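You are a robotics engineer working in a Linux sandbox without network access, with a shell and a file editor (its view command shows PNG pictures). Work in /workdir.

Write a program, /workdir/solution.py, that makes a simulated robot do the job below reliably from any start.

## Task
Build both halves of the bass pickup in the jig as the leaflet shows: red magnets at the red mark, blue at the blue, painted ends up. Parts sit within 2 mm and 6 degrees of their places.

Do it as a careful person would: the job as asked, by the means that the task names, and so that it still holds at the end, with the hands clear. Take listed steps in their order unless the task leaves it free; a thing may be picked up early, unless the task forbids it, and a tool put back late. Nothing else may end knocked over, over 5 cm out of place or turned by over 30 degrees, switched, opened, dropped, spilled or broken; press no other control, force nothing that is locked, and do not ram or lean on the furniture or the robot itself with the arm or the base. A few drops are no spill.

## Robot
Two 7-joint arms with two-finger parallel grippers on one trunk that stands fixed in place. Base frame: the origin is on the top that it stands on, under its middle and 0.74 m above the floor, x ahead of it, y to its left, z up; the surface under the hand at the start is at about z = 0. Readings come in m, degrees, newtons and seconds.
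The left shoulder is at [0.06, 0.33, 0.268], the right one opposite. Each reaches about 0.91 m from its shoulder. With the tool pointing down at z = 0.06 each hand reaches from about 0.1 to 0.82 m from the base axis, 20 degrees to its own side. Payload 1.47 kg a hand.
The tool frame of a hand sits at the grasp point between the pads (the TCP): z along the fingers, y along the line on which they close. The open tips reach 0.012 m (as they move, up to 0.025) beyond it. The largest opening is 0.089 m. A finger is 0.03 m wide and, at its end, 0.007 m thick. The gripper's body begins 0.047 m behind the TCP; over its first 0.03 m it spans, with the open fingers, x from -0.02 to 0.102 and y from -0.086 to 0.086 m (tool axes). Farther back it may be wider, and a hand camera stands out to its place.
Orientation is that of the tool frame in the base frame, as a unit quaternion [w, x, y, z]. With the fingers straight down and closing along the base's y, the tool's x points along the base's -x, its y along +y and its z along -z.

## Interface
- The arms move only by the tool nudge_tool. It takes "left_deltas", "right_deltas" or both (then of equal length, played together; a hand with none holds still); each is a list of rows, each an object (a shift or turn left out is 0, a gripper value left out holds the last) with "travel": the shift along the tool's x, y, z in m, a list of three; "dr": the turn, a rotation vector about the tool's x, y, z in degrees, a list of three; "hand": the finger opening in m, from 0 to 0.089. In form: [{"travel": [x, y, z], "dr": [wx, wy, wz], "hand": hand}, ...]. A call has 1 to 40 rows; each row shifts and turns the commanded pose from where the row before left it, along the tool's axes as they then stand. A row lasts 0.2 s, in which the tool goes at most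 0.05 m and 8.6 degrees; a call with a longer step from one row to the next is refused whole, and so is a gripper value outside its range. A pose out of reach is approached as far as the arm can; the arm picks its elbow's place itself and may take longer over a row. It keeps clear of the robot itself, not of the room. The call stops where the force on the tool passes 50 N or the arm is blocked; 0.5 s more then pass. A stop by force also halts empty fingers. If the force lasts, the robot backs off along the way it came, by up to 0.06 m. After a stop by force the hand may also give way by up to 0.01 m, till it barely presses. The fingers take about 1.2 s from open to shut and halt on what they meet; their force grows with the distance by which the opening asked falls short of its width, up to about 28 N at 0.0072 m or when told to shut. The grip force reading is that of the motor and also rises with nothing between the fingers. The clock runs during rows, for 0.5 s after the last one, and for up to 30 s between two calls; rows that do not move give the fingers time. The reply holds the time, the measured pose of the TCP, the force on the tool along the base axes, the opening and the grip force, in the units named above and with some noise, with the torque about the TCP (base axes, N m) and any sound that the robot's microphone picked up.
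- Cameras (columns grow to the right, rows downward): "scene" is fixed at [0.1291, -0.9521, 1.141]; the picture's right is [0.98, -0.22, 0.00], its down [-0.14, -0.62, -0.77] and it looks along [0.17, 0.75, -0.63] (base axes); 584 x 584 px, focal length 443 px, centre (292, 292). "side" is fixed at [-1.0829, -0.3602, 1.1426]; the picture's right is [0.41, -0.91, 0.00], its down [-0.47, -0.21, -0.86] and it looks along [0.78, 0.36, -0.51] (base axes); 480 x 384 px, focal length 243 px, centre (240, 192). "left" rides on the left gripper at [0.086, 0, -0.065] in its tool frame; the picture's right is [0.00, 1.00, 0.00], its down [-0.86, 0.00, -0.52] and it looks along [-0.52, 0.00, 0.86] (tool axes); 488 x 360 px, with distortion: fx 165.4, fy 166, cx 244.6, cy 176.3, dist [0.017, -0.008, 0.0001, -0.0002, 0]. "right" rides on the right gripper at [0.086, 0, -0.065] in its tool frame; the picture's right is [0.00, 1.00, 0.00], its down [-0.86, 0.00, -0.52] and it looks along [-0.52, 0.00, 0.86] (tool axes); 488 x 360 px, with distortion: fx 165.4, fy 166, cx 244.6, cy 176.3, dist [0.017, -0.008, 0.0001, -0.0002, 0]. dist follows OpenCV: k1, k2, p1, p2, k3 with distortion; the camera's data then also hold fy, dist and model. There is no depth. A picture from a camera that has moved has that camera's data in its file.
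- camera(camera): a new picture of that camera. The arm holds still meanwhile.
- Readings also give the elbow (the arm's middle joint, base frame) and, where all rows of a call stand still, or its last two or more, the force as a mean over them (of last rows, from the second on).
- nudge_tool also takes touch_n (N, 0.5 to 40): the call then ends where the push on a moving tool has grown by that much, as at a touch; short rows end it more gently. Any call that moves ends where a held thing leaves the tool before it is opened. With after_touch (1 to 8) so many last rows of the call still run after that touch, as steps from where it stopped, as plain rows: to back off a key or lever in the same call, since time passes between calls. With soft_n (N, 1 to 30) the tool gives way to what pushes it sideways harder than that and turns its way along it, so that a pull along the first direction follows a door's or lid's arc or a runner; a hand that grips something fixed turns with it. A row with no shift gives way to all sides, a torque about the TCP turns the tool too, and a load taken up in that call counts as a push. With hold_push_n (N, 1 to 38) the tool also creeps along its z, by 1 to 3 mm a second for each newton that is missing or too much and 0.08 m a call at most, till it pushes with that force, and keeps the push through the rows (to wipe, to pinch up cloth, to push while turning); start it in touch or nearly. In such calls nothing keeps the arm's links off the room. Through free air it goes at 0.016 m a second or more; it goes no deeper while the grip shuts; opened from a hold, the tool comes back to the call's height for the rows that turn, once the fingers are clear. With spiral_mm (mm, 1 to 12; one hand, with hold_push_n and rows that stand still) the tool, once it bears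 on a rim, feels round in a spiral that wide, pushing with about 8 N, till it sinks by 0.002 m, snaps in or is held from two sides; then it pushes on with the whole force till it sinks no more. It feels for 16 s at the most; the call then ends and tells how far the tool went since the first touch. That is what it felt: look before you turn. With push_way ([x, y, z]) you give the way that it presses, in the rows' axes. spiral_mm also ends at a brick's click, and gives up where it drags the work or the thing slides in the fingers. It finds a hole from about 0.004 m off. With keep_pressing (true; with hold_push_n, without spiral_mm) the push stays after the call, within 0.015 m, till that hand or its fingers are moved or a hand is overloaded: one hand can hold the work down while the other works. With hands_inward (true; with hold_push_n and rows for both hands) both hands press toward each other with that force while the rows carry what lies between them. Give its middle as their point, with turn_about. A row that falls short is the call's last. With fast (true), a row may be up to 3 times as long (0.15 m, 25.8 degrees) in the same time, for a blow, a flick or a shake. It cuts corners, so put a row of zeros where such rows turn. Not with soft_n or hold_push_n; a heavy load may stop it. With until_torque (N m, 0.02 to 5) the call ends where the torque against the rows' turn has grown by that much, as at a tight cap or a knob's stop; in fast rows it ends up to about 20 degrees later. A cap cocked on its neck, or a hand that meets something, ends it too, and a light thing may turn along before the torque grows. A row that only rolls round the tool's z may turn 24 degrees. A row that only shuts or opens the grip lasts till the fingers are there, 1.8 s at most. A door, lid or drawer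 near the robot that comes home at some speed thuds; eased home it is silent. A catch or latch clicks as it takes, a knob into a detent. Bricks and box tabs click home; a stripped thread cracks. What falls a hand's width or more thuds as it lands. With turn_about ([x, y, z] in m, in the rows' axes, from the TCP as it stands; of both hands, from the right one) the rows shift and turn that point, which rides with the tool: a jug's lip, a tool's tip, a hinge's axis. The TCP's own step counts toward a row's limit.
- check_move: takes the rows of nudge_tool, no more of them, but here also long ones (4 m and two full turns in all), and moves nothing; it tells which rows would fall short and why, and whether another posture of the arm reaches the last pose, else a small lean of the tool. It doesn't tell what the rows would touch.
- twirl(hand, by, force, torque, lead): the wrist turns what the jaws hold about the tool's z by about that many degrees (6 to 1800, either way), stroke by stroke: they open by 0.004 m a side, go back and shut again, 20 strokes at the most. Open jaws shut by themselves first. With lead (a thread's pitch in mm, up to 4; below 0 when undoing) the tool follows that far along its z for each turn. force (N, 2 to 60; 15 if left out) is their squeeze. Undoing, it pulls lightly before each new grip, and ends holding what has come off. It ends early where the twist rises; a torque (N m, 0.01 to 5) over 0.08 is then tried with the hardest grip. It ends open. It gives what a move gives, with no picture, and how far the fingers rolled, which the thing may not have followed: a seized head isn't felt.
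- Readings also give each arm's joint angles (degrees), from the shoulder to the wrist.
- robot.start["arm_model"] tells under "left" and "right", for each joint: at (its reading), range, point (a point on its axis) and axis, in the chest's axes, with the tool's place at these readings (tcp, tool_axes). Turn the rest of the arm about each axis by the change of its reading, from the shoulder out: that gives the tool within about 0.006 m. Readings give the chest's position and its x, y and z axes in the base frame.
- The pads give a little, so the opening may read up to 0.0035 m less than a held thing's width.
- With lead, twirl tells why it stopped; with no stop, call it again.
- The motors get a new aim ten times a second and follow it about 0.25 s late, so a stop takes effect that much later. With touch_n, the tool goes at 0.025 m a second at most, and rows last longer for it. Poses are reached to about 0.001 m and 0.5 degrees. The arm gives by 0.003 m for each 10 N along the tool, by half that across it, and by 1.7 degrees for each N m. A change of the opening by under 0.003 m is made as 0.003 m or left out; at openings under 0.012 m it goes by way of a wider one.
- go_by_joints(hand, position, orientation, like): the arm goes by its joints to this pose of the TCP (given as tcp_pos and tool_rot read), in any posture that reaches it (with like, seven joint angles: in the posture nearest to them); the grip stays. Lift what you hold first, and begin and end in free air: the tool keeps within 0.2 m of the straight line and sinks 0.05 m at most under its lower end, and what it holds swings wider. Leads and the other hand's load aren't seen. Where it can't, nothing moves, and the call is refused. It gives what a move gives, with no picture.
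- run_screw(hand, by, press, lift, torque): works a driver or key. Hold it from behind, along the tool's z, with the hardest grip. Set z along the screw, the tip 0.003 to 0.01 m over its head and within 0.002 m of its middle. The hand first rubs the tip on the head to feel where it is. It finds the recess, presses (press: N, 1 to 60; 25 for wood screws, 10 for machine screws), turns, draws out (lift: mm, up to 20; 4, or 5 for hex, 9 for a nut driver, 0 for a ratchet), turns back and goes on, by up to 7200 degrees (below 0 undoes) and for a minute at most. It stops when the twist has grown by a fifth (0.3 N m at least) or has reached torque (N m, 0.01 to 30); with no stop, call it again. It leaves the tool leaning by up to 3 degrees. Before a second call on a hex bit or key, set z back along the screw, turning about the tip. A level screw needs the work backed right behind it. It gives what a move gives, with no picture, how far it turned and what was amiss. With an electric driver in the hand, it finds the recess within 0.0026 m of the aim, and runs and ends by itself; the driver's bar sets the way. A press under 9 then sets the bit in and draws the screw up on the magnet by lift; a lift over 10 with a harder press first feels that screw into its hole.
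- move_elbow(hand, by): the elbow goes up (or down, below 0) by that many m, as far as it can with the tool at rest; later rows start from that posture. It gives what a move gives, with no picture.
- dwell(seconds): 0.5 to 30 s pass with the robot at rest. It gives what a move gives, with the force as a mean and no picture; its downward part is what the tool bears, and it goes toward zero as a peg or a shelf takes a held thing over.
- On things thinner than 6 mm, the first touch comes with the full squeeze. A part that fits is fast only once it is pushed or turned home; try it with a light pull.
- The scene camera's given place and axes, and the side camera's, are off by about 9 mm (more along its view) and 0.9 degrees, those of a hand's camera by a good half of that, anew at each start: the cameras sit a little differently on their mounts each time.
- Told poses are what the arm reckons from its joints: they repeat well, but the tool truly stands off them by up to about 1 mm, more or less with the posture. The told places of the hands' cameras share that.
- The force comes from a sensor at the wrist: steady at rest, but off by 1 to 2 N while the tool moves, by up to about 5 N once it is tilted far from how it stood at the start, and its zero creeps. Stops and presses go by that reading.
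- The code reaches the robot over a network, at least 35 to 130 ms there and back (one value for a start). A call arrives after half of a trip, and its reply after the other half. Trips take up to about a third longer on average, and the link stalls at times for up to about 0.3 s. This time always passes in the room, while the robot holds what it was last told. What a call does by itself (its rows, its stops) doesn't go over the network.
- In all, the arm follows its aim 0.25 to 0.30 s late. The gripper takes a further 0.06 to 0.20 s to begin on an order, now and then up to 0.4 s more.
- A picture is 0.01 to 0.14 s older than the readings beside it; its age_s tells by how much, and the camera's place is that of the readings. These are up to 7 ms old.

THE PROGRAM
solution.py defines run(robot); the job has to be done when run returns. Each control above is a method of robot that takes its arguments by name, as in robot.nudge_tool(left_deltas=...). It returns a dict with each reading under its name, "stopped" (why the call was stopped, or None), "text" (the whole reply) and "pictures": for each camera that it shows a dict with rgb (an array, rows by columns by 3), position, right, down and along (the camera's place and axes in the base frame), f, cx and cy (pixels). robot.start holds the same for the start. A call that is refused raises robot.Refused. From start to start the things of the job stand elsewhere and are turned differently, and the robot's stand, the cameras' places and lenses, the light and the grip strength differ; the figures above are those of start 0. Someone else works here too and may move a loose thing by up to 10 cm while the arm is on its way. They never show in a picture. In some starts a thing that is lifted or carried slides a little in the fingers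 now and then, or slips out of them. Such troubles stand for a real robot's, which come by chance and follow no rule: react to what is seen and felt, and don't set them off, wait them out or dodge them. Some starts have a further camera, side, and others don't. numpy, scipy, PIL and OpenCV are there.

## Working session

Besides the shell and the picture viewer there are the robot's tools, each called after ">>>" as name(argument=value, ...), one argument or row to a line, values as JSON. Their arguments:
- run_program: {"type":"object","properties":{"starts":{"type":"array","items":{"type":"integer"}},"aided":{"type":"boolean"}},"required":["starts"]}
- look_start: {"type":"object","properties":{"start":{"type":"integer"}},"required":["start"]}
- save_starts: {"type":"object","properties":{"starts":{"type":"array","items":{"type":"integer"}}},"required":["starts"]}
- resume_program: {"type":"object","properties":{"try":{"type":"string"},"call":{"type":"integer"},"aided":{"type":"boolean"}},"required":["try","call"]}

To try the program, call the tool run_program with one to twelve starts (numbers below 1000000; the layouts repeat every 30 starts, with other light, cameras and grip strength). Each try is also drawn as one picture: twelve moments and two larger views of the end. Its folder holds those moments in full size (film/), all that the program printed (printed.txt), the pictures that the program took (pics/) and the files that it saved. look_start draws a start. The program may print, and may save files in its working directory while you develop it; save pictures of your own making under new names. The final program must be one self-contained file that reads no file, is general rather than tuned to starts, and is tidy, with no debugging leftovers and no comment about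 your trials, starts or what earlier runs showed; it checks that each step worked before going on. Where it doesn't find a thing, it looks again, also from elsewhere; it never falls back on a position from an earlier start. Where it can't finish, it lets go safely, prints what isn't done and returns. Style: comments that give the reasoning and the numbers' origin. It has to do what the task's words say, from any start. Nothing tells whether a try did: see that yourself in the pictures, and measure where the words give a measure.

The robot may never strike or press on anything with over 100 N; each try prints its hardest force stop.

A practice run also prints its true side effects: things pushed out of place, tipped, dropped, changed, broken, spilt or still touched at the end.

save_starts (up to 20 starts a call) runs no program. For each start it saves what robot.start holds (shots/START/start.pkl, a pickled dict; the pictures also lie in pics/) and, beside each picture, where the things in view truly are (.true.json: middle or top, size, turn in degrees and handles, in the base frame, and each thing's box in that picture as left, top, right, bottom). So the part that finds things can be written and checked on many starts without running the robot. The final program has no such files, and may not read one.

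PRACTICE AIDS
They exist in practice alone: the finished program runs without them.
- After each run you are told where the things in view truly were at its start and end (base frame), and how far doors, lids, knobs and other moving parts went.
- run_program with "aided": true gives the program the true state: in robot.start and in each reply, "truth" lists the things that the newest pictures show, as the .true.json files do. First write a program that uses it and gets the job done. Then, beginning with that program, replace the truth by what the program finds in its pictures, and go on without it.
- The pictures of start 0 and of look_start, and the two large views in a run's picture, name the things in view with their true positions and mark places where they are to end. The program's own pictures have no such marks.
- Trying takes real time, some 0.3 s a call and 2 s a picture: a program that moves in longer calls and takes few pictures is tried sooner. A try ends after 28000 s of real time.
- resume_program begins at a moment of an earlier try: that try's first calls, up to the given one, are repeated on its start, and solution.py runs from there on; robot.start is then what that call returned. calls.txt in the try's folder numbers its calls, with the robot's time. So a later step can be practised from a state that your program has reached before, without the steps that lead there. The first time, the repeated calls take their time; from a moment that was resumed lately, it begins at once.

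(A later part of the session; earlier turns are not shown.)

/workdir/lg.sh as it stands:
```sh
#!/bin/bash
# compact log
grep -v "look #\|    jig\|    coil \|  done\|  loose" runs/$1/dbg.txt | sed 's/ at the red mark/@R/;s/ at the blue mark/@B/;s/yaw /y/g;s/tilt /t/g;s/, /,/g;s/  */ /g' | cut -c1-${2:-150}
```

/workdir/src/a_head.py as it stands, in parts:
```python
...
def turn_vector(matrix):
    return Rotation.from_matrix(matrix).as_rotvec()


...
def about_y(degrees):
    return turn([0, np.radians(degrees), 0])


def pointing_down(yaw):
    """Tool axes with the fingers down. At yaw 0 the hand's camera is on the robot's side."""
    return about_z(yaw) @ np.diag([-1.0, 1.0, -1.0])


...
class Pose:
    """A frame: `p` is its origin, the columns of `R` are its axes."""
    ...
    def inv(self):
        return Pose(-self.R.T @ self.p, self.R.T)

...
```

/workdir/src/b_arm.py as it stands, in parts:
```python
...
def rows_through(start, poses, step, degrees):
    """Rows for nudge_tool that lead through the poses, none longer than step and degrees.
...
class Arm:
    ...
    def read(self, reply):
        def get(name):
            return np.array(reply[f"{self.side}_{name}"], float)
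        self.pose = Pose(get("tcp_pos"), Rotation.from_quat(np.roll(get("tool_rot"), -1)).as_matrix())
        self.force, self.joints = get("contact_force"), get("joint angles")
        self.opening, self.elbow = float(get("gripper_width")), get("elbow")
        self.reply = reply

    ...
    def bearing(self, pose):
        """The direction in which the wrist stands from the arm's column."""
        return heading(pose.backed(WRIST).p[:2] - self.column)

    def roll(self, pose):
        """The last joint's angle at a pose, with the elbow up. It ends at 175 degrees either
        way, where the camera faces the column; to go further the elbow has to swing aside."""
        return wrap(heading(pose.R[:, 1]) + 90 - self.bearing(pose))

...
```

>>> run_program(
  starts=[12,34,46,53,47,38],
  aided=true,
)

```text
start 12: the program ran to its end; ended at 922 s after 709 calls; force stops 0; side effects: none; picture: runs/023_start12/film.png
truly, at the start (base frame, m): pickup jig middle [0.205, -0.088, 0.012], turned 145.0 degrees; brass base plate middle [0.209, 0.18, 0.017], turned -87.0 degrees; wound coil middle [0.241, 0.275, 0.008], turned -2.0 degrees; pickup cover middle [0.334, 0.272, 0.007], turned 141.0 degrees; north pole magnet middle [0.233, -0.255, 0.022], turned -85.0 degrees; north pole magnet middle [0.291, -0.314, 0.022], turned -85.0 degrees; north pole magnet middle [0.331, -0.305, 0.004], turned 134.0 degrees; brass base plate middle [0.209, 0.09, 0.017], turned -92.0 degrees; wound coil middle [0.273, 0.09, 0.016], turned -85.0 degrees; pickup cover middle [0.337, 0.09, 0.015], turned -96.0 degrees; south pole magnet middle [0.296, -0.207, 0.004], turned -156.0 degrees; south pole magnet middle [0.288, -0.282, 0.022], turned -85.0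 degrees; south pole magnet middle [0.199, -0.357, 0.004], turned -84.0 degrees; south pole magnet middle [0.242, -0.351, 0.022], turned -85.0 degrees; pickup leaflet middle [0.498, -0.051, 0.133], turned -85.0 degrees; coil board middle [0.275, 0.135, 0.008], turned -90.0 degrees
truly, at the end (base frame, m): pickup jig middle [0.205, -0.088, 0.012], turned 145.0 degrees; wound coil middle [0.185, -0.048, 0.028], turned -35.0 degrees; pickup cover middle [0.334, 0.272, 0.007], turned 141.0 degrees; wound coil middle [0.225, -0.129, 0.028], turned -35.0 degrees; pickup cover middle [0.337, 0.09, 0.015], turned -96.0 degrees; south pole magnet middle [0.263, -0.085, 0.022], turned -95.0 degrees; blue tour t-shirt middle [0.291, -0.637, 0.046], its own corners (two of the hem, then the upper outer ends) [[0.333, -0.538, 0.002], [0.315, -0.57, 0.002], [0.251, -0.54, 0.031], [0.265, -0.541, 0.004]], the middle of its top edge [0.27, -0.695, 0.079], 12% lying open; patch plug middle [0.198, 0.55, 0.011], turned -90.0 degrees; patch plug middle [0.198, 0.51, 0.011], turned -90.0 degrees; patch lead middle [0.297, 0.531, 0.007]; patch plug middle [0.198, 0.478, 0.011], turned -90.0 degrees; patch plug middle [0.198, 0.438, 0.011], turned -90.0 degrees; patch lead tray middle [0.263, 0.458, 0.005], turned -90.0 degrees; patch lead middle [0.297, 0.459, 0.007]; patch plug middle [0.198, 0.406, 0.011], turned -90.0 degrees; power plug middle [0.417, 0.55, 0.009], turned -90.0 degrees
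the left arm cannot reach [ 0.199 -0.355  0.072]; looking again
the left arm cannot reach [ 0.189 -0.357  0.072]; looking again
the left arm cannot reach [ 0.198 -0.355  0.072]; looking again
the left arm cannot reach [ 0.188 -0.356  0.072]; looking again
the left arm cannot reach [ 0.199 -0.356  0.072]; looking again
the left arm cannot reach [ 0.188 -0.356  0.072]; looking again
the left arm cannot reach [ 0.199 -0.355  0.072]; looking again
the left arm cannot reach [ 0.189 -0.357  0.072]; looking again
the right arm cannot reach [ 0.149 -0.09   0.068]; looking again
the right arm cannot reach [ 0.297 -0.028  0.16 ]; looking again
Not done: a blue magnet at the blue mark; a cover at the red mark; a cover at the blue mark

start 34: the program ran to its end; ended at 571 s after 401 calls; force stops 1, the hardest at 50 N; side effects: none; picture: runs/023_start34/film.png
truly, at the start (base frame, m): pickup jig middle [0.255, -0.036, 0.012], turned -58.0 degrees; brass base plate middle [0.259, 0.23, 0.017], turned -87.0 degrees; wound coil middle [0.323, 0.23, 0.016], turned -94.0 degrees; pickup cover middle [0.307, 0.312, 0.007], turned 172.0 degrees; north pole magnet middle [0.288, -0.202, 0.022], turned -94.0 degrees; north pole magnet middle [0.245, -0.243, 0.004], turned -56.0 degrees; north pole magnet middle [0.335, -0.27, 0.022], turned -94.0 degrees; north pole magnet middle [0.333, -0.301, 0.022], turned -94.0 degrees; brass base plate middle [0.259, 0.14, 0.017], turned -92.0 degrees; wound coil middle [0.326, 0.155, 0.016], turned 98.0 degrees; pickup cover middle [0.387, 0.14, 0.015], turned -96.0 degrees; south pole magnet middle [0.34, -0.206, 0.022], turned -94.0 degrees; south pole magnet middle [0.368, -0.194, 0.01], turned 26.0 degrees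; south pole magnet middle [0.24, -0.275, 0.004], turned -63.0 degrees; south pole magnet middle [0.284, -0.325, 0.01], turned 77.0 degrees; magnet stand middle [0.311, -0.252, 0.009], turned -94.0 degrees
truly, at the end (base frame, m): pickup jig middle [0.255, -0.036, 0.012], turned -58.0 degrees; wound coil middle [0.258, -0.082, 0.028], turned -58.0 degrees; pickup cover middle [0.252, 0.009, 0.031], turned 122.0 degrees; north pole magnet middle [0.243, 0.024, 0.03], turned -99.0 degrees; north pole magnet middle [0.262, -0.006, 0.03], turned 14.0 degrees; north pole magnet middle [0.249, 0.014, 0.03], turned -101.0 degrees; north pole magnet middle [0.256, 0.004, 0.03], turned -99.0 degrees; wound coil middle [0.252, 0.009, 0.028], turned 122.0 degrees; pickup cover middle [0.258, -0.082, 0.031], turned -58.0 degrees; south pole magnet middle [0.248, -0.066, 0.03], turned -100.0 degrees; south pole magnet middle [0.255, -0.076, 0.03], turned -38.0 degrees; south pole magnet middle [0.267, -0.097, 0.03], turned -9.0 degrees; south pole magnet middle [0.261, -0.087, 0.03], turned 104.0 degrees; patch plug middle [0.248, 0.6, 0.011], turned -90.0 degrees; patch plug middle [0.248, 0.56, 0.011], turned -90.0 degrees; blue tour t-shirt middle [0.341, -0.587, 0.046], its own corners (two of the hem, then the upper outer ends) [[0.383, -0.488, 0.002], [0.365, -0.52, 0.002], [0.301, -0.49, 0.031], [0.315, -0.491, 0.004]], the middle of its top edge [0.32, -0.645, 0.079], 12% lying open
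Both halves are built.

start 46: the program ran to its end; ended at 279 s after 278 calls; force stops 0; side effects: sp coil0 is still touched; picture: runs/023_start46/film.png
truly, at the start (base frame, m): pickup jig middle [0.26, 0.01, 0.012], turned -90.0 degrees; brass base plate middle [0.209, 0.28, 0.017], turned -87.0 degrees; wound coil middle [0.21, 0.392, 0.008], turned -67.0 degrees; pickup cover middle [0.337, 0.28, 0.015], turned -88.0 degrees; north pole magnet middle [0.19, -0.19, 0.004], turned 101.0 degrees; north pole magnet middle [0.202, -0.127, 0.01], turned 72.0 degrees; north pole magnet middle [0.27, -0.275, 0.01], turned -81.0 degrees; north pole magnet middle [0.318, -0.258, 0.01], turned 117.0 degrees; brass base plate middle [0.209, 0.19, 0.017], turned -92.0 degrees; wound coil middle [0.273, 0.19, 0.016], turned -85.0 degrees; pickup cover middle [0.337, 0.19, 0.015], turned -96.0 degrees; south pole magnet middle [0.286, -0.152, 0.022], turned -90.0 degrees; south pole magnet middle [0.286, -0.184, 0.022], turned -90.0 degrees; south pole magnet middle [0.19, -0.224, 0.004], turned -86.0 degrees; south pole magnet middle [0.205, -0.255, 0.01], turned 121.0 degrees; pickup leaflet middle [0.505, -0.031, 0.133], turned -90.0 degrees
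truly, at the end (base frame, m): pickup jig middle [0.261, 0.01, 0.012], turned -90.0 degrees; brass base plate middle [0.239, -0.03, 0.019], turned -90.0 degrees; wound coil middle [0.294, 0.069, 0.179], turned 90.0 degrees; pickup cover middle [0.337, 0.28, 0.015], turned -88.0 degrees; north pole magnet middle [0.19, -0.19, 0.004], turned 101.0 degrees; north pole magnet middle [0.202, -0.127, 0.01], turned 72.0 degrees; north pole magnet middle [0.27, -0.275, 0.01], turned -81.0 degrees; north pole magnet middle [0.318, -0.258, 0.01], turned 117.0 degrees; brass base plate middle [0.282, 0.05, 0.019], turned -90.0 degrees; wound coil middle [0.282, 0.05, 0.028], turned -90.0 degrees; pickup cover middle [0.337, 0.19, 0.015], turned -96.0 degrees; south pole magnet middle [0.286, -0.152, 0.022], turned -90.0 degrees; south pole magnet middle [0.286, -0.184, 0.022], turned -90.0 degrees; south pole magnet middle [0.19, -0.224, 0.004], turned -86.0 degrees; south pole magnet middle [0.205, -0.255, 0.01], turned 121.0 degrees; blue tour t-shirt middle [0.291, -0.537, 0.046], its own corners (two of the hem, then the upper outer ends) [[0.334, -0.438, 0.002], [0.315, -0.47, 0.002], [0.251, -0.44, 0.031], [0.265, -0.441, 0.004]], the middle of its top edge [0.27, -0.595, 0.079], 12% lying open
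the right arm was stopped: stopped in row 5 (right hand): the held thing left the tool; looking again
the left arm cannot reach [ 0.238 -0.03   0.059]; looking again
the left arm cannot reach [ 0.297 -0.05   0.16 ]; looking again
the left arm cannot reach [ 0.377 -0.05   0.16 ]; looking again
the left arm cannot reach [ 0.352 -0.05   0.16 ]; looking again
the left arm cannot reach [ 0.297 -0.05   0.16 ]; looking again
the left arm cannot reach [ 0.377 -0.05   0.16 ]; looking again
the left arm cannot reach [ 0.352 -0.05   0.16 ]; looking again
the left arm cannot reach [ 0.297 -0.05   0.16 ]; looking again
the left arm cannot reach [ 0.377 -0.05   0.16 ]; looking again
the left arm cannot reach [ 0.296 -0.035  0.071]
Traceback (most recent call last):
  File "solution.py", line 1687, in run
    try: _run(robot)
         ~~~~^^^^^^^
  File "solution.py", line 1605, in run
    job.finish()
    ~~~~~~~~~~^^
  File "solution.py", line 1593, in finish
    step()
    ~~~~^^
  File "solution.py", line 1585, in set_down
    self.busy.feel(self.busy.aim.at_height(tip_reach(0)), 3)
    ~~~~~~~~~~~~~~^^^^^^^^^^^^^^^^^^^^^^^^^^^^^^^^^^^^^^^^^^
  File "solution.py", line 1634, in g
    try: r=f(self,*a,**k)
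           ~^^^^^^^^^^^^^
  File "solution.py", line 255, in feel
    touched = self.send(rows + rows_through(near, [pose], step, 4), touch_n=newtons)
  File "solution.py", line 221, in send
    self.read(self.robot.nudge_tool(**{f"{self.side}_deltas": rows}, **options))
              ~~~~~~~~~~~~~~~~~~~~~^^^^^^^^^^^^^^^^^^^^^^^^^^^^^^^^^^^^^^^^^^^^
  File "solution.py", line 1678, in g
    try: o=f(**k)
           ~^^^^^
Refused: the rows must be a list of 1 to 40 entries

start 53: the program ran to its end; ended at 622 s after 407 calls; force stops 0; side effects: none; picture: runs/023_start53/film.png
truly, at the start (base frame, m): pickup jig middle [0.215, -0.183, 0.012], turned -26.0 degrees; brass base plate middle [0.209, 0.08, 0.017], turned -87.0 degrees; wound coil middle [0.223, 0.18, 0.008], turned -24.0 degrees; pickup cover middle [0.306, 0.175, 0.007], turned 162.0 degrees; north pole magnet middle [0.234, -0.352, 0.022], turned -90.0 degrees; north pole magnet middle [0.234, -0.384, 0.022], turned -90.0 degrees; north pole magnet middle [0.286, -0.416, 0.022], turned -90.0 degrees; north pole magnet middle [0.313, -0.437, 0.01], turned 33.0 degrees; brass base plate middle [0.209, -0.01, 0.017], turned -92.0 degrees; wound coil middle [0.268, -0.039, 0.016], turned -131.0 degrees; pickup cover middle [0.337, -0.01, 0.015], turned -96.0 degrees; south pole magnet middle [0.314, -0.396, 0.01], turned -54.0 degrees; south pole magnet middle [0.266, -0.322, 0.01], turned -39.0 degrees; south pole magnet middle [0.251, -0.496, 0.004], turned -172.0 degrees; south pole magnet middle [0.234, -0.448, 0.022], turned -90.0 degrees; pickup leaflet middle [0.505, -0.185, 0.133], turned -88.0 degrees
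truly, at the end (base frame, m): pickup jig middle [0.215, -0.183, 0.012], turned -26.0 degrees; brass base plate middle [0.241, -0.22, 0.019], turned -26.0 degrees; wound coil middle [0.241, -0.22, 0.028], turned -26.0 degrees; pickup cover middle [0.188, -0.146, 0.031], turned 155.0 degrees; north pole magnet middle [0.194, -0.148, 0.03], turned -101.0 degrees; north pole magnet middle [0.183, -0.143, 0.03], turned -87.0 degrees; north pole magnet middle [0.172, -0.138, 0.03], turned -146.0 degrees; north pole magnet middle [0.205, -0.154, 0.03], turned 15.0 degrees; brass base plate middle [0.188, -0.146, 0.019], turned -25.0 degrees; wound coil middle [0.188, -0.146, 0.028], turned 155.0 degrees; pickup cover middle [0.241, -0.221, 0.031], turned -25.0 degrees; south pole magnet middle [0.247, -0.223, 0.03], turned -59.0 degrees; south pole magnet middle [0.236, -0.218, 0.03], turned 7.0 degrees; south pole magnet middle [0.257, -0.228, 0.03], turned 141.0 degrees; south pole magnet middle [0.225, -0.212, 0.03], turned -115.0 degrees; blue tour t-shirt middle [0.291, -0.737, 0.046], its own corners (two of the hem, then the upper outer ends) [[0.333, -0.638, 0.002], [0.315, -0.67, 0.002], [0.251, -0.64, 0.031], [0.265, -0.641, 0.004]], the middle of its top edge [0.27, -0.795, 0.079], 12% lying open
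a plate at the red mark does not seem to sit right; looking again
Both halves are built.

start 47: the program ran to its end; ended at 1097 s after 829 calls; force stops 0; side effects: none; picture: runs/023_start47/film.png
truly, at the start (base frame, m): pickup jig middle [0.215, -0.084, 0.012], turned 141.0 degrees; brass base plate middle [0.209, 0.18, 0.017], turned -87.0 degrees; wound coil middle [0.34, 0.18, 0.016], turned -65.0 degrees; pickup cover middle [0.262, 0.292, 0.007], turned -43.0 degrees; north pole magnet middle [0.207, -0.269, 0.01], turned 116.0 degrees; north pole magnet middle [0.234, -0.284, 0.022], turned -90.0 degrees; north pole magnet middle [0.286, -0.316, 0.022], turned -90.0 degrees; north pole magnet middle [0.286, -0.348, 0.022], turned -90.0 degrees; brass base plate middle [0.209, 0.09, 0.017], turned -92.0 degrees; wound coil middle [0.273, 0.09, 0.016], turned -85.0 degrees; pickup cover middle [0.337, 0.09, 0.015], turned -96.0 degrees; south pole magnet middle [0.297, -0.226, 0.01], turned -45.0 degrees; south pole magnet middle [0.329, -0.326, 0.004], turned 95.0 degrees; south pole magnet middle [0.213, -0.378, 0.01], turned -112.0 degrees; south pole magnet middle [0.24, -0.379, 0.01], turned -165.0 degrees; pickup leaflet middle [0.49, -0.035, 0.133], turned -93.0 degrees
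truly, at the end (base frame, m): pickup jig middle [0.215, -0.084, 0.012], turned 141.0 degrees; brass base plate middle [0.198, -0.042, 0.019], turned -39.0 degrees; wound coil middle [0.232, -0.127, 0.028], turned -39.0 degrees; pickup cover middle [0.198, -0.041, 0.031], turned -40.0 degrees; north pole magnet middle [0.218, -0.115, 0.03], turned 70.0 degrees; north pole magnet middle [0.228, -0.123, 0.03], turned -129.0 degrees; north pole magnet middle [0.237, -0.13, 0.03], turned -86.0 degrees; north pole magnet middle [0.246, -0.138, 0.03], turned -84.0 degrees; brass base plate middle [0.232, -0.127, 0.019], turned -39.0 degrees; wound coil middle [0.198, -0.042, 0.028], turned -39.0 degrees; pickup cover middle [0.233, -0.127, 0.031], turned -39.0 degrees; south pole magnet middle [0.211, -0.053, 0.03], turned 6.0 degrees; south pole magnet middle [0.184, -0.03, 0.03], turned 155.0 degrees; south pole magnet middle [0.193, -0.038, 0.03], turned 166.0 degrees; south pole magnet middle [0.202, -0.046, 0.03], turned 36.0 degrees; blue tour t-shirt middle [0.291, -0.637, 0.046], its own corners (two of the hem, then the upper outer ends) [[0.333, -0.538, 0.002], [0.315, -0.57, 0.002], [0.251, -0.54, 0.031], [0.265, -0.541, 0.004]], the middle of its top edge [0.27, -0.695, 0.079], 12% lying open
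the right arm cannot reach [0.194 0.362 0.072]; looking again
the left arm was stopped: stopped in row 21 (left hand): the held thing left the tool; looking again
the left arm was stopped: stopped in row 1 (left hand): the held thing left the tool; looking again
the left arm cannot reach [ 0.214 -0.378  0.075]; looking again
the fingers met something on their way to a blue part; looking again
a blue magnet at the blue mark does not seem to sit right; looking again
Both halves are built.

start 38: the program ran to its end; ended at 867 s after 729 calls; force stops 0; side effects: none; picture: runs/023_start38/film.png
truly, at the start (base frame, m): pickup jig middle [0.257, -0.1, 0.012], turned 13.0 degrees; brass base plate middle [0.209, 0.18, 0.017], turned -87.0 degrees; wound coil middle [0.312, 0.29, 0.008], turned 94.0 degrees; pickup cover middle [0.263, 0.267, 0.007], turned 87.0 degrees; north pole magnet middle [0.234, -0.252, 0.022], turned -90.0 degrees; north pole magnet middle [0.203, -0.271, 0.01], turned -89.0 degrees; north pole magnet middle [0.286, -0.348, 0.022], turned -90.0 degrees; brass base plate middle [0.209, 0.09, 0.017], turned -92.0 degrees; wound coil middle [0.273, 0.09, 0.016], turned -85.0 degrees; pickup cover middle [0.337, 0.09, 0.015], turned -96.0 degrees; south pole magnet middle [0.205, -0.32, 0.01], turned -166.0 degrees; south pole magnet middle [0.234, -0.348, 0.022], turned -90.0 degrees; pickup leaflet middle [0.489, -0.036, 0.133], turned -90.0 degrees; magnet stand middle [0.26, -0.3, 0.009], turned -90.0 degrees; screw carton middle [0.635, 0.255, 0.02], turned -96.0 degrees; coil board middle [0.275, 0.135, 0.008], turned -90.0 degrees
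truly, at the end (base frame, m): pickup jig middle [0.257, -0.1, 0.012], turned 13.0 degrees; brass base plate middle [0.301, -0.113, 0.019], turned -167.0 degrees; wound coil middle [0.301, -0.113, 0.028], turned 13.0 degrees; pickup cover middle [0.166, 0.283, 0.007], turned 80.0 degrees; brass base plate middle [0.213, -0.088, 0.019], turned -167.0 degrees; wound coil middle [0.213, -0.087, 0.028], turned -167.0 degrees; pickup cover middle [0.213, -0.088, 0.031], turned -167.0 degrees; blue tour t-shirt middle [0.291, -0.637, 0.046], its own corners (two of the hem, then the upper outer ends) [[0.333, -0.538, 0.002], [0.315, -0.57, 0.002], [0.251, -0.54, 0.031], [0.265, -0.541, 0.004]], the middle of its top edge [0.27, -0.695, 0.079], 12% lying open; patch plug middle [0.198, 0.55, 0.011], turned -90.0 degrees; patch plug middle [0.198, 0.51, 0.011], turned -90.0 degrees; patch lead middle [0.297, 0.531, 0.007]; patch plug middle [0.198, 0.478, 0.011], turned -90.0 degrees; patch plug middle [0.198, 0.438, 0.011], turned -90.0 degrees; patch lead tray middle [0.263, 0.458, 0.005], turned -90.0 degrees; patch lead middle [0.297, 0.459, 0.007]; patch plug middle [0.198, 0.406, 0.011], turned -90.0 degrees
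the fingers did not get hold of a cover part; looking again
the right arm cannot reach [0.168 0.284 0.068]; looking again
the fingers did not get hold of a cover part; looking again
the right arm cannot reach [0.169 0.285 0.068]; looking again
the right arm cannot reach [0.17  0.283 0.068]; looking again
nothing was found for a cover at the blue mark; looking again
the right arm cannot reach [0.17  0.284 0.068]; looking again
the right arm cannot reach [0.167 0.272 0.072]; looking again
a cover part is not where it was; looking again
the right arm cannot reach [0.169 0.285 0.072]; looking again
Not done: a cover at the blue mark
```

```bash
cd /workdir; ./lg.sh 023_start46 210 | grep -v "settle\|grip p\|held \[\|feel False\|TRY .* 0 True" | sed -n '1,60p'
```

```text
 ELBOW left [21.0,-22.0,-48.0,142.0,-12.0,68.0,-154.0] [13.0,-19.0,-41.0,142.0,-8.0,68.0,-158.0] dt 1.0 [0.3,-0.8,0.0] None
 ELBOW right [5.0,-55.0,-50.0,138.0,-39.0,85.0,-57.0] [-36.0,-33.0,-24.0,141.0,-14.0,71.0,-82.0] dt 16.0 [0.4,0.0,0.2] None
 cal right [-0.7,0.7,1.2] [0.65 0.22 0.15] [259.6,9.8,18.0] y-89.8 t0.0 m 1.00 s 1.00
 ELBOW left [-29.0,-35.0,-29.0,140.0,-17.0,72.0,-78.0] [-36.0,-33.0,-23.0,141.0,-13.0,71.0,-82.0] dt 29.7 [0.1,-0.1,0.3] None
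 cal left [1.2,-1.3,-0.0] [0.35 0.45 0.26] [260.1,9.7,18.0] y-90.1 t0.0 m 1.00 s 1.00
PLAN a plate@R right plate cost 1.4 drawback 0.0 [208.8,190.3,16.9] y-92.0 t0.0 real 128
 ELBOW right [15.0,-66.0,-53.0,137.0,-47.0,95.0,-48.0] [-38.0,-33.0,-22.0,141.0,-12.0,70.0,-82.0] dt 33.0 [0.5,0.8,0.3] None
 part [209.0,189.4,18.0] y-91.9 t0.0 m 0.98 s 1.00 TRUE d [-0.0,-0.6,-0.0] y-92.0 t0
 ELBOW right [-54.0,-46.0,119.0,109.0,49.0,56.0,-46.0] [-76.0,-30.0,148.0,111.0,22.0,44.0,-30.0] dt 1.3 [-0.3,0.1,0.1] None
 load [-1.0,0.2,21.6] y180.0 t0.1 m 0.95 blind TRUE d [-0.3,-0.6,-0.4] y-90.0 t1
 feel True short [-0.9,0.4,-3.4] p [282.0,50.2,44.7] f [0.1,0.4,-0.1] w 26.0
 seated a plate@R True off [0.3,0.0,-0.7] y-0.1 t0.4 m 1.00 s 1.00 TRUE d [-0.3,-0.0,-0.3] y-90.0 t0
PLAN a plate@B right plate cost 13.5 drawback 0.0 [209.1,280.1,17.8] y-87.1 t0.0 real 195
 part [208.9,279.7,18.1] y-86.7 t0.0 m 1.00 s 1.00 TRUE d [-0.1,-0.3,0.1] y-87.0 t0
 load [-0.2,0.3,21.2] y-179.9 t0.3 m 0.90 blind TRUE d [-0.3,0.4,1.7] y-90.0 t2
 !! try_in the right arm was stopped: stopped in row 5 (right hand): the held thing left the tool
 !! seat the right arm was stopped: stopped in row 5 (right hand): the held thing left the tool
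 ELBOW right [-57.0,44.0,106.0,136.0,-31.0,71.0,-108.0] [-120.0,10.0,162.0,138.0,8.0,63.0,-142.0] dt 1.9 [-0.4,0.4,0.2] None
 ELBOW right [-121.0,30.0,145.0,150.0,-10.0,68.0,-145.0] [-130.0,27.0,154.0,150.0,-5.0,68.0,-150.0] dt 1.1 [0.2,0.5,0.2] None
 ELBOW right [-148.0,42.0,137.0,154.0,-21.0,75.0,-146.0] [-168.0,33.0,156.0,155.0,-9.0,71.0,-158.0] dt 1.2 [0.1,0.3,-0.2] None
 ELBOW right [-159.0,43.0,117.0,143.0,-30.0,77.0,-137.0] [-171.0,31.0,126.0,144.0,-20.0,71.0,-147.0] dt 1.2 [0.5,0.5,-0.2] None
 ELBOW left [3.0,-52.0,-50.0,138.0,-37.0,84.0,-58.0] [-35.0,-33.0,-24.0,140.0,-14.0,71.0,-81.0] dt 71.2 [1.2,0.2,0.7] None
 ELBOW left [-4.0,-26.0,-40.0,146.0,-12.0,69.0,-154.0] [-14.0,-23.0,-31.0,147.0,-8.0,68.0,-158.0] dt 1.0 [-0.3,-0.2,-0.5] None
 seated a plate@R True off [-0.2,-0.3,0.4] y0.4 t1.2 m 1.00 s 1.00 TRUE d [0.3,0.2,0.1] y-90.0 t0
 seated a plate@B True off [0.1,0.6,0.1] y0.3 t1.1 m 1.00 s 1.00 TRUE d [0.3,-0.5,0.3] y-90.0 t0
PLAN a coil@R left coil cost 0.4 drawback 0.0 [273.2,189.7,23.5] y94.8 t0.0 real 296
 part [273.4,190.2,23.5] y94.9 t0.0 m 0.96 s 1.00 TRUE d [0.4,0.2,-0.5] y-85.0 t0
 load [0.6,-0.1,15.2] y-179.9 t0.0 m 0.94 blind TRUE d [-0.2,0.3,-0.6] y-90.0 t0
 feel True short [0.3,-0.3,-3.1] p [282.7,50.1,51.0] f [0.1,0.5,0.6] w 26.0
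 seated a coil@R True off [-0.1,0.0,-0.1] y-0.0 t0.2 m 0.95 s 1.00 TRUE d [0.2,-0.2,-0.3] y-90.0 t0
PLAN a coil@B left coil cost 25.1 drawback 4.0 [210.0,391.9,15.5] y113.1 t0.0 real 350
 REPOSE left
 part [210.0,391.1,15.7] y113.1 t0.0 m 0.96 s 1.00 TRUE d [-0.0,-0.9,-0.3] y-67.0 t0
 ELBOW left [58.0,-26.0,-62.0,165.0,138.0,-35.0,-122.0] [42.0,-15.0,-53.0,162.0,155.0,-29.0,-145.0] dt 1.2 [-0.2,0.2,-0.4] None
 REFUSED go_by_joints it found no way there; nothing moved
 REFUSED go_by_joints it found no way there; nothing moved
 REFUSED go_by_joints it found no way there; nothing moved
 !! seat the left arm cannot reach [ 0.238 -0.03 0.059]
 ELBOW left [33.0,-40.0,-33.0,151.0,158.0,-66.0,-140.0] [-6.0,-30.0,-10.0,149.0,174.0,-61.0,-168.0] dt 1.4 [0.2,-0.1,-0.1] None
 ELBOW left [169.0,-42.0,-105.0,108.0,152.0,-70.0,74.0] [172.0,-36.0,-112.0,108.0,158.0,-68.0,68.0] dt 1.0 [0.4,0.4,-0.1] None
 REFUSED go_by_joints it found no way there; nothing moved
 REFUSED go_by_joints it found no way there; nothing moved
 REFUSED go_by_joints it found no way there; nothing moved
 !! recover the left arm cannot reach [ 0.297 -0.05 0.16 ]
 ELBOW left [168.0,-37.0,-104.0,105.0,156.0,-74.0,71.0] [174.0,-30.0,-116.0,104.0,165.0,-72.0,62.0] dt 1.1 [0.1,-0.1,0.2] None
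 ELBOW left [175.0,-49.0,-113.0,91.0,147.0,-78.0,66.0] [175.0,-49.0,-113.0,91.0,147.0,-78.0,66.0] dt 0.9 [-0.1,-0.1,0.4] None
 REFUSED go_by_joints it found no way there; nothing moved
 REFUSED go_by_joints it found no way there; nothing moved
 REFUSED go_by_joints it found no way there; nothing moved
 !! recover the left arm cannot reach [ 0.377 -0.05 0.16 ]
 ELBOW left [168.0,-39.0,-103.0,104.0,155.0,-75.0,73.0] [174.0,-29.0,-118.0,103.0,166.0,-72.0,61.0] dt 1.1 [0.4,0.0,0.1] None
 ELBOW left [173.0,-47.0,-111.0,96.0,149.0,-75.0,69.0] [174.0,-45.0,-113.0,96.0,150.0,-75.0,67.0] dt 1.0 [-0.3,0.3,-0.5] None
 REFUSED go_by_joints it found no way there; nothing moved
 REFUSED go_by_joints it found no way there; nothing moved
 REFUSED go_by_joints it found no way there; nothing moved
 !! recover the left arm cannot reach [ 0.352 -0.05 0.16 ]
 ELBOW left [167.0,-41.0,-100.0,104.0,153.0,-76.0,75.0] [173.0,-31.0,-114.0,103.0,164.0,-72.0,63.0] dt 1.1 [0.2,-0.1,0.1] None
 ELBOW left [172.0,-37.0,-111.0,108.0,157.0,-68.0,69.0] [174.0,-34.0,-116.0,107.0,161.0,-67.0,65.0] dt 1.0 [0.4,0.2,0.4] None
 REFUSED go_by_joints it found no way there; nothing moved
 REFUSED go_by_joints it found no way there; nothing moved
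```

View /workdir/runs/023_start46/film.png

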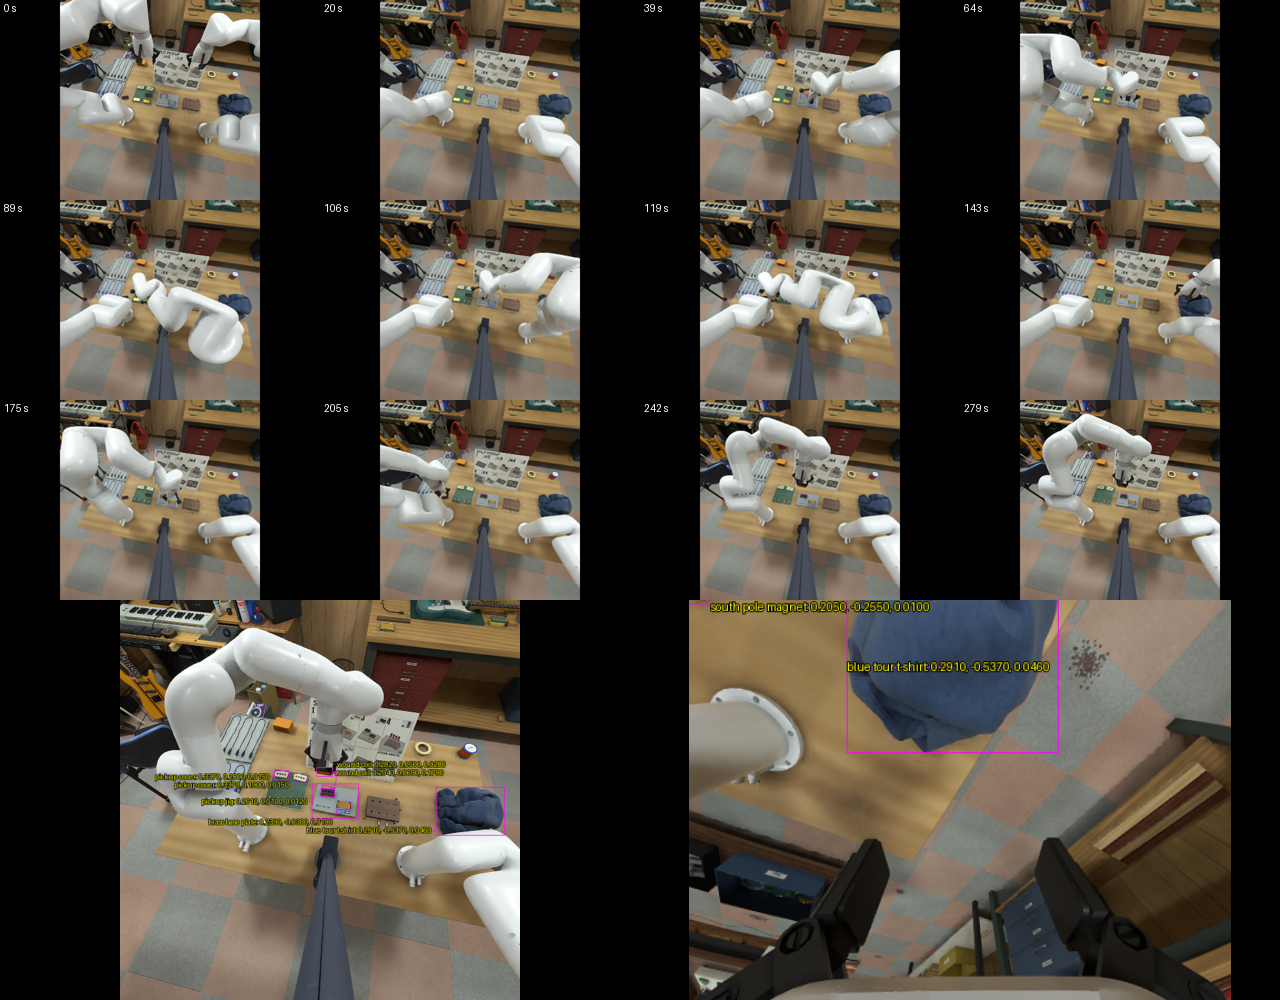

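```bash
cd /workdir; cat > ex11.py <<'E'
import time,re
def run(robot):
    L,R=Arm(robot,'left'),Arm(robot,'right')
    print(L.linkage.limits.tolist())
    def jump(a,pose,show=True):
        like=[-a.outward*a.bearing(pose),0,0,110,0,70,float(np.clip(a.outward*a.roll(pose),-172,172))]
        t=a.reply['clock']; t0=time.time()
        try: a.read(robot.go_by_joints(hand=a.side,position=pose.p.tolist(),like=[float(x) for x in like],orientation=np.roll(Rotation.from_matrix(pose.R).as_quat(),1).tolist()))
        except robot.Refused as e: print('REFUSED',pose.p,round(a.roll(pose)),str(e)[:200]); return False
        a.aim=pose; m=pose.inv()@a.pose
        if show: print(pose.p,'roll %.0f'%a.roll(pose),a.joints.round().tolist(),'dt %.1f real %.1f'%(a.reply['clock']-t,time.time()-t0),(m.p*1000).round(1),np.degrees(turn_vector(m.R)).round(1),a.reply['stopped'])
        return True
    def probe(a,tag,poses):
        rows=rows_through(a.aim,poses,0.3,60); rows=[r for r in rows if r]
        t=robot.check_move(**{a.side+'_deltas':rows})['text']
        print('  ',tag,t[:330].replace('\n',' '))
    jump(R,Pose([.2,-.62,.25],pointing_down(-150)))
    print(R.reply['text'][:300])
    for x,y,z,yaw in ((.33,0,.2,0),(.3,0,.09,90),(.28,.15,.09,90),(.28,.3,.09,170),(.28,.3,.09,30),(.28,.3,.09,-30),(.28,.15,.09,-32),(.28,0,.09,180),(.28,-.15,.09,90),(.28,-.28,.09,90)):
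        jump(L,Pose([x,y,z],pointing_down(yaw)))
    for yaw in (90,180,0):
        for x in (.3,.2,.16):
            P=Pose([x,-.2,.09],pointing_down(yaw))
            if jump(L,P,False): probe(L,'far yaw %d x %.2f (y=-.2-.01*(row-1))'%(yaw,x),[Pose([x,-.2-.01*k,.03],P.R) for k in range(25)])
    jump(L,Pose([.3,-.05,.09],pointing_down(90)),False); jump(L,Pose([.3,.15,.09],pointing_down(120)),False)
    for yaw,lean in ((180,0),(90,0),(180,15),(180,25),(180,-15)):
        P=Pose([.3,.33,.09],pointing_down(yaw)@about_y(lean))
        if jump(L,P): probe(L,'near yaw %d lean %d (x=.3-.01*(row-1))'%(yaw,lean),[Pose([.3-.01*k,.33,.03],P.R) for k in range(20)])
E
cat src/a_head.py src/b_arm.py ex11.py > solution.py
```

```text
(no output)
```

>>> run_program(
  starts=[12],
  aided=true,
)

```text
start 12: the program ran to its end; ended at 54 s after 37 calls; force stops 0; side effects: none; picture: runs/024_start12/film.png
truly, at the start (base frame, m): pickup jig middle [0.205, -0.088, 0.012], turned 145.0 degrees; brass base plate middle [0.209, 0.18, 0.017], turned -87.0 degrees; wound coil middle [0.241, 0.275, 0.008], turned -2.0 degrees; pickup cover middle [0.334, 0.272, 0.007], turned 141.0 degrees; north pole magnet middle [0.233, -0.255, 0.022], turned -85.0 degrees; north pole magnet middle [0.291, -0.314, 0.022], turned -85.0 degrees; north pole magnet middle [0.331, -0.305, 0.004], turned 134.0 degrees; brass base plate middle [0.209, 0.09, 0.017], turned -92.0 degrees; wound coil middle [0.273, 0.09, 0.016], turned -85.0 degrees; pickup cover middle [0.337, 0.09, 0.015], turned -96.0 degrees; south pole magnet middle [0.296, -0.207, 0.004], turned -156.0 degrees; south pole magnet middle [0.288, -0.282, 0.022], turned -85.0 degrees; south pole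 magnet middle [0.199, -0.357, 0.004], turned -84.0 degrees; south pole magnet middle [0.242, -0.351, 0.022], turned -85.0 degrees; pickup leaflet middle [0.498, -0.051, 0.133], turned -85.0 degrees; coil board middle [0.275, 0.135, 0.008], turned -90.0 degrees
truly, at the end (base frame, m): pickup jig middle [0.205, -0.088, 0.012], turned 145.0 degrees; brass base plate middle [0.209, 0.18, 0.017], turned -87.0 degrees; wound coil middle [0.241, 0.275, 0.008], turned -2.0 degrees; pickup cover middle [0.334, 0.272, 0.007], turned 141.0 degrees; north pole magnet middle [0.233, -0.255, 0.022], turned -85.0 degrees; north pole magnet middle [0.291, -0.314, 0.022], turned -85.0 degrees; north pole magnet middle [0.331, -0.305, 0.004], turned 134.0 degrees; brass base plate middle [0.209, 0.09, 0.017], turned -92.0 degrees; wound coil middle [0.273, 0.09, 0.016], turned -85.0 degrees; pickup cover middle [0.337, 0.09, 0.015], turned -96.0 degrees; south pole magnet middle [0.296, -0.207, 0.004], turned -156.0 degrees; south pole magnet middle [0.288, -0.282, 0.022], turned -85.0 degrees; south pole magnet middle [0.199, -0.357, 0.004], turned -84.0 degrees; south pole magnet middle [0.242, -0.351, 0.022], turned -85.0 degrees; patch lead middle [0.297, 0.387, 0.007]; patch plug middle [0.198, 0.366, 0.011], turned -90.0 degrees
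e)
   far yaw 180 x 0.20 (y=-.2-.01*(row-1)) left hand would fall short: row 4, 5, 6, 7, 8, 9, 10, 11, 12, 13, 14, 15, 16, 17, 18, 19, 20, 21, 22, 23, 24, 25 (row 4: the arm would meet the other arm; short by 0.008 m and 0.0 degrees; no clear posture reaches the last pose from here)
REFUSED [ 0.16 -0.2   0.09] 79 it found no way there; nothing moved
   far yaw 0 x 0.30 (y=-.2-.01*(row-1)) left hand would fall short: row 17, 18, 19, 20, 21, 22, 23, 24, 25 (row 17: the arm is stretched; short by 0.006 m and 0.0 degrees; no clear posture reaches the last pose from here)
   far yaw 0 x 0.20 (y=-.2-.01*(row-1)) left hand would fall short: row 4, 5, 6, 7, 8, 9, 10, 11, 12, 13, 14, 15, 16, 17, 18, 19, 20, 21, 22, 23, 24, 25 (row 4: the arm would meet the other arm; short by 0.008 m and 0.0 degrees; no clear posture reaches the last pose from here)
REFUSED [ 0.16 -0.2   0.09] -101 it found no way there; nothing moved
[0.3  0.33 0.09] roll -0 [-48.0, -53.0, 57.0, 169.0, 51.0, 60.0, -37.0] dt 3.1 real 3.5 [-0.2  0.2  0.6] [-0.2  0.  -0. ] None
   near yaw 180 lean 0 (x=.3-.01*(row-1)) left hand would fall short: row 6, 8, 9, 10, 11, 12, 13, 14, 15, 16, 17, 18, 19, 20 (row 6: the arm would meet the robot's body; short by 0.006 m and 0.0 degrees; no clear posture reaches the last pose from here)
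[0.3  0.33 0.09] roll -90 [47.0, -52.0, -56.0, 169.0, -50.0, 59.0, -54.0] dt 3.1 real 3.2 [ 0.7 -0.3  0.2] [0.1 0.1 0.2] None
   near yaw 90 lean 0 (x=.3-.01*(row-1)) left hand would fall short: row 7, 8, 9, 10, 11, 12, 13, 14, 15, 16, 17, 18, 19, 20 (row 7: the arm would meet the robot's body; short by 0.01 m and 0.0 degrees; no clear posture reaches the last pose from here)
[0.3  0.33 0.09] roll -0 [34.0, -69.0, -58.0, 180.0, -68.0, 56.0, 40.0] dt 2.7 real 3.5 [-0.4  0.1 -0. ] [-0.1 -0.1 -0.1] None
   near yaw 180 lean 15 (x=.3-.01*(row-1)) left hand would fall short: row 3, 4, 5, 6, 7, 8, 9, 10, 11, 12, 13, 14, 15, 16, 17, 18, 19, 20 (row 3: joint 4 at its end (1 is at the shoulder); short by 0.01 m and 0.0 degrees; no clear posture reaches the last pose from here)
REFUSED [0.3  0.33 0.09] 0 it found no way there; nothing moved
[0.3  0.33 0.09] roll -0 [0.0, -19.0, 0.0, 160.0, -0.0, 55.0, 0.0] dt 2.3 real 2.4 [0.4 0.8 0.4] [ 0.2 -0.2 -0.1] None
   near yaw 180 lean -15 (x=.3-.01*(row-1)) left hand would fall short: row 14, 15, 16, 17, 18, 19, 20 (row 14: the arm would meet the robot's body; short by 0.004 m and 0.0 degrees; no clear posture reaches the last pose from here)
```

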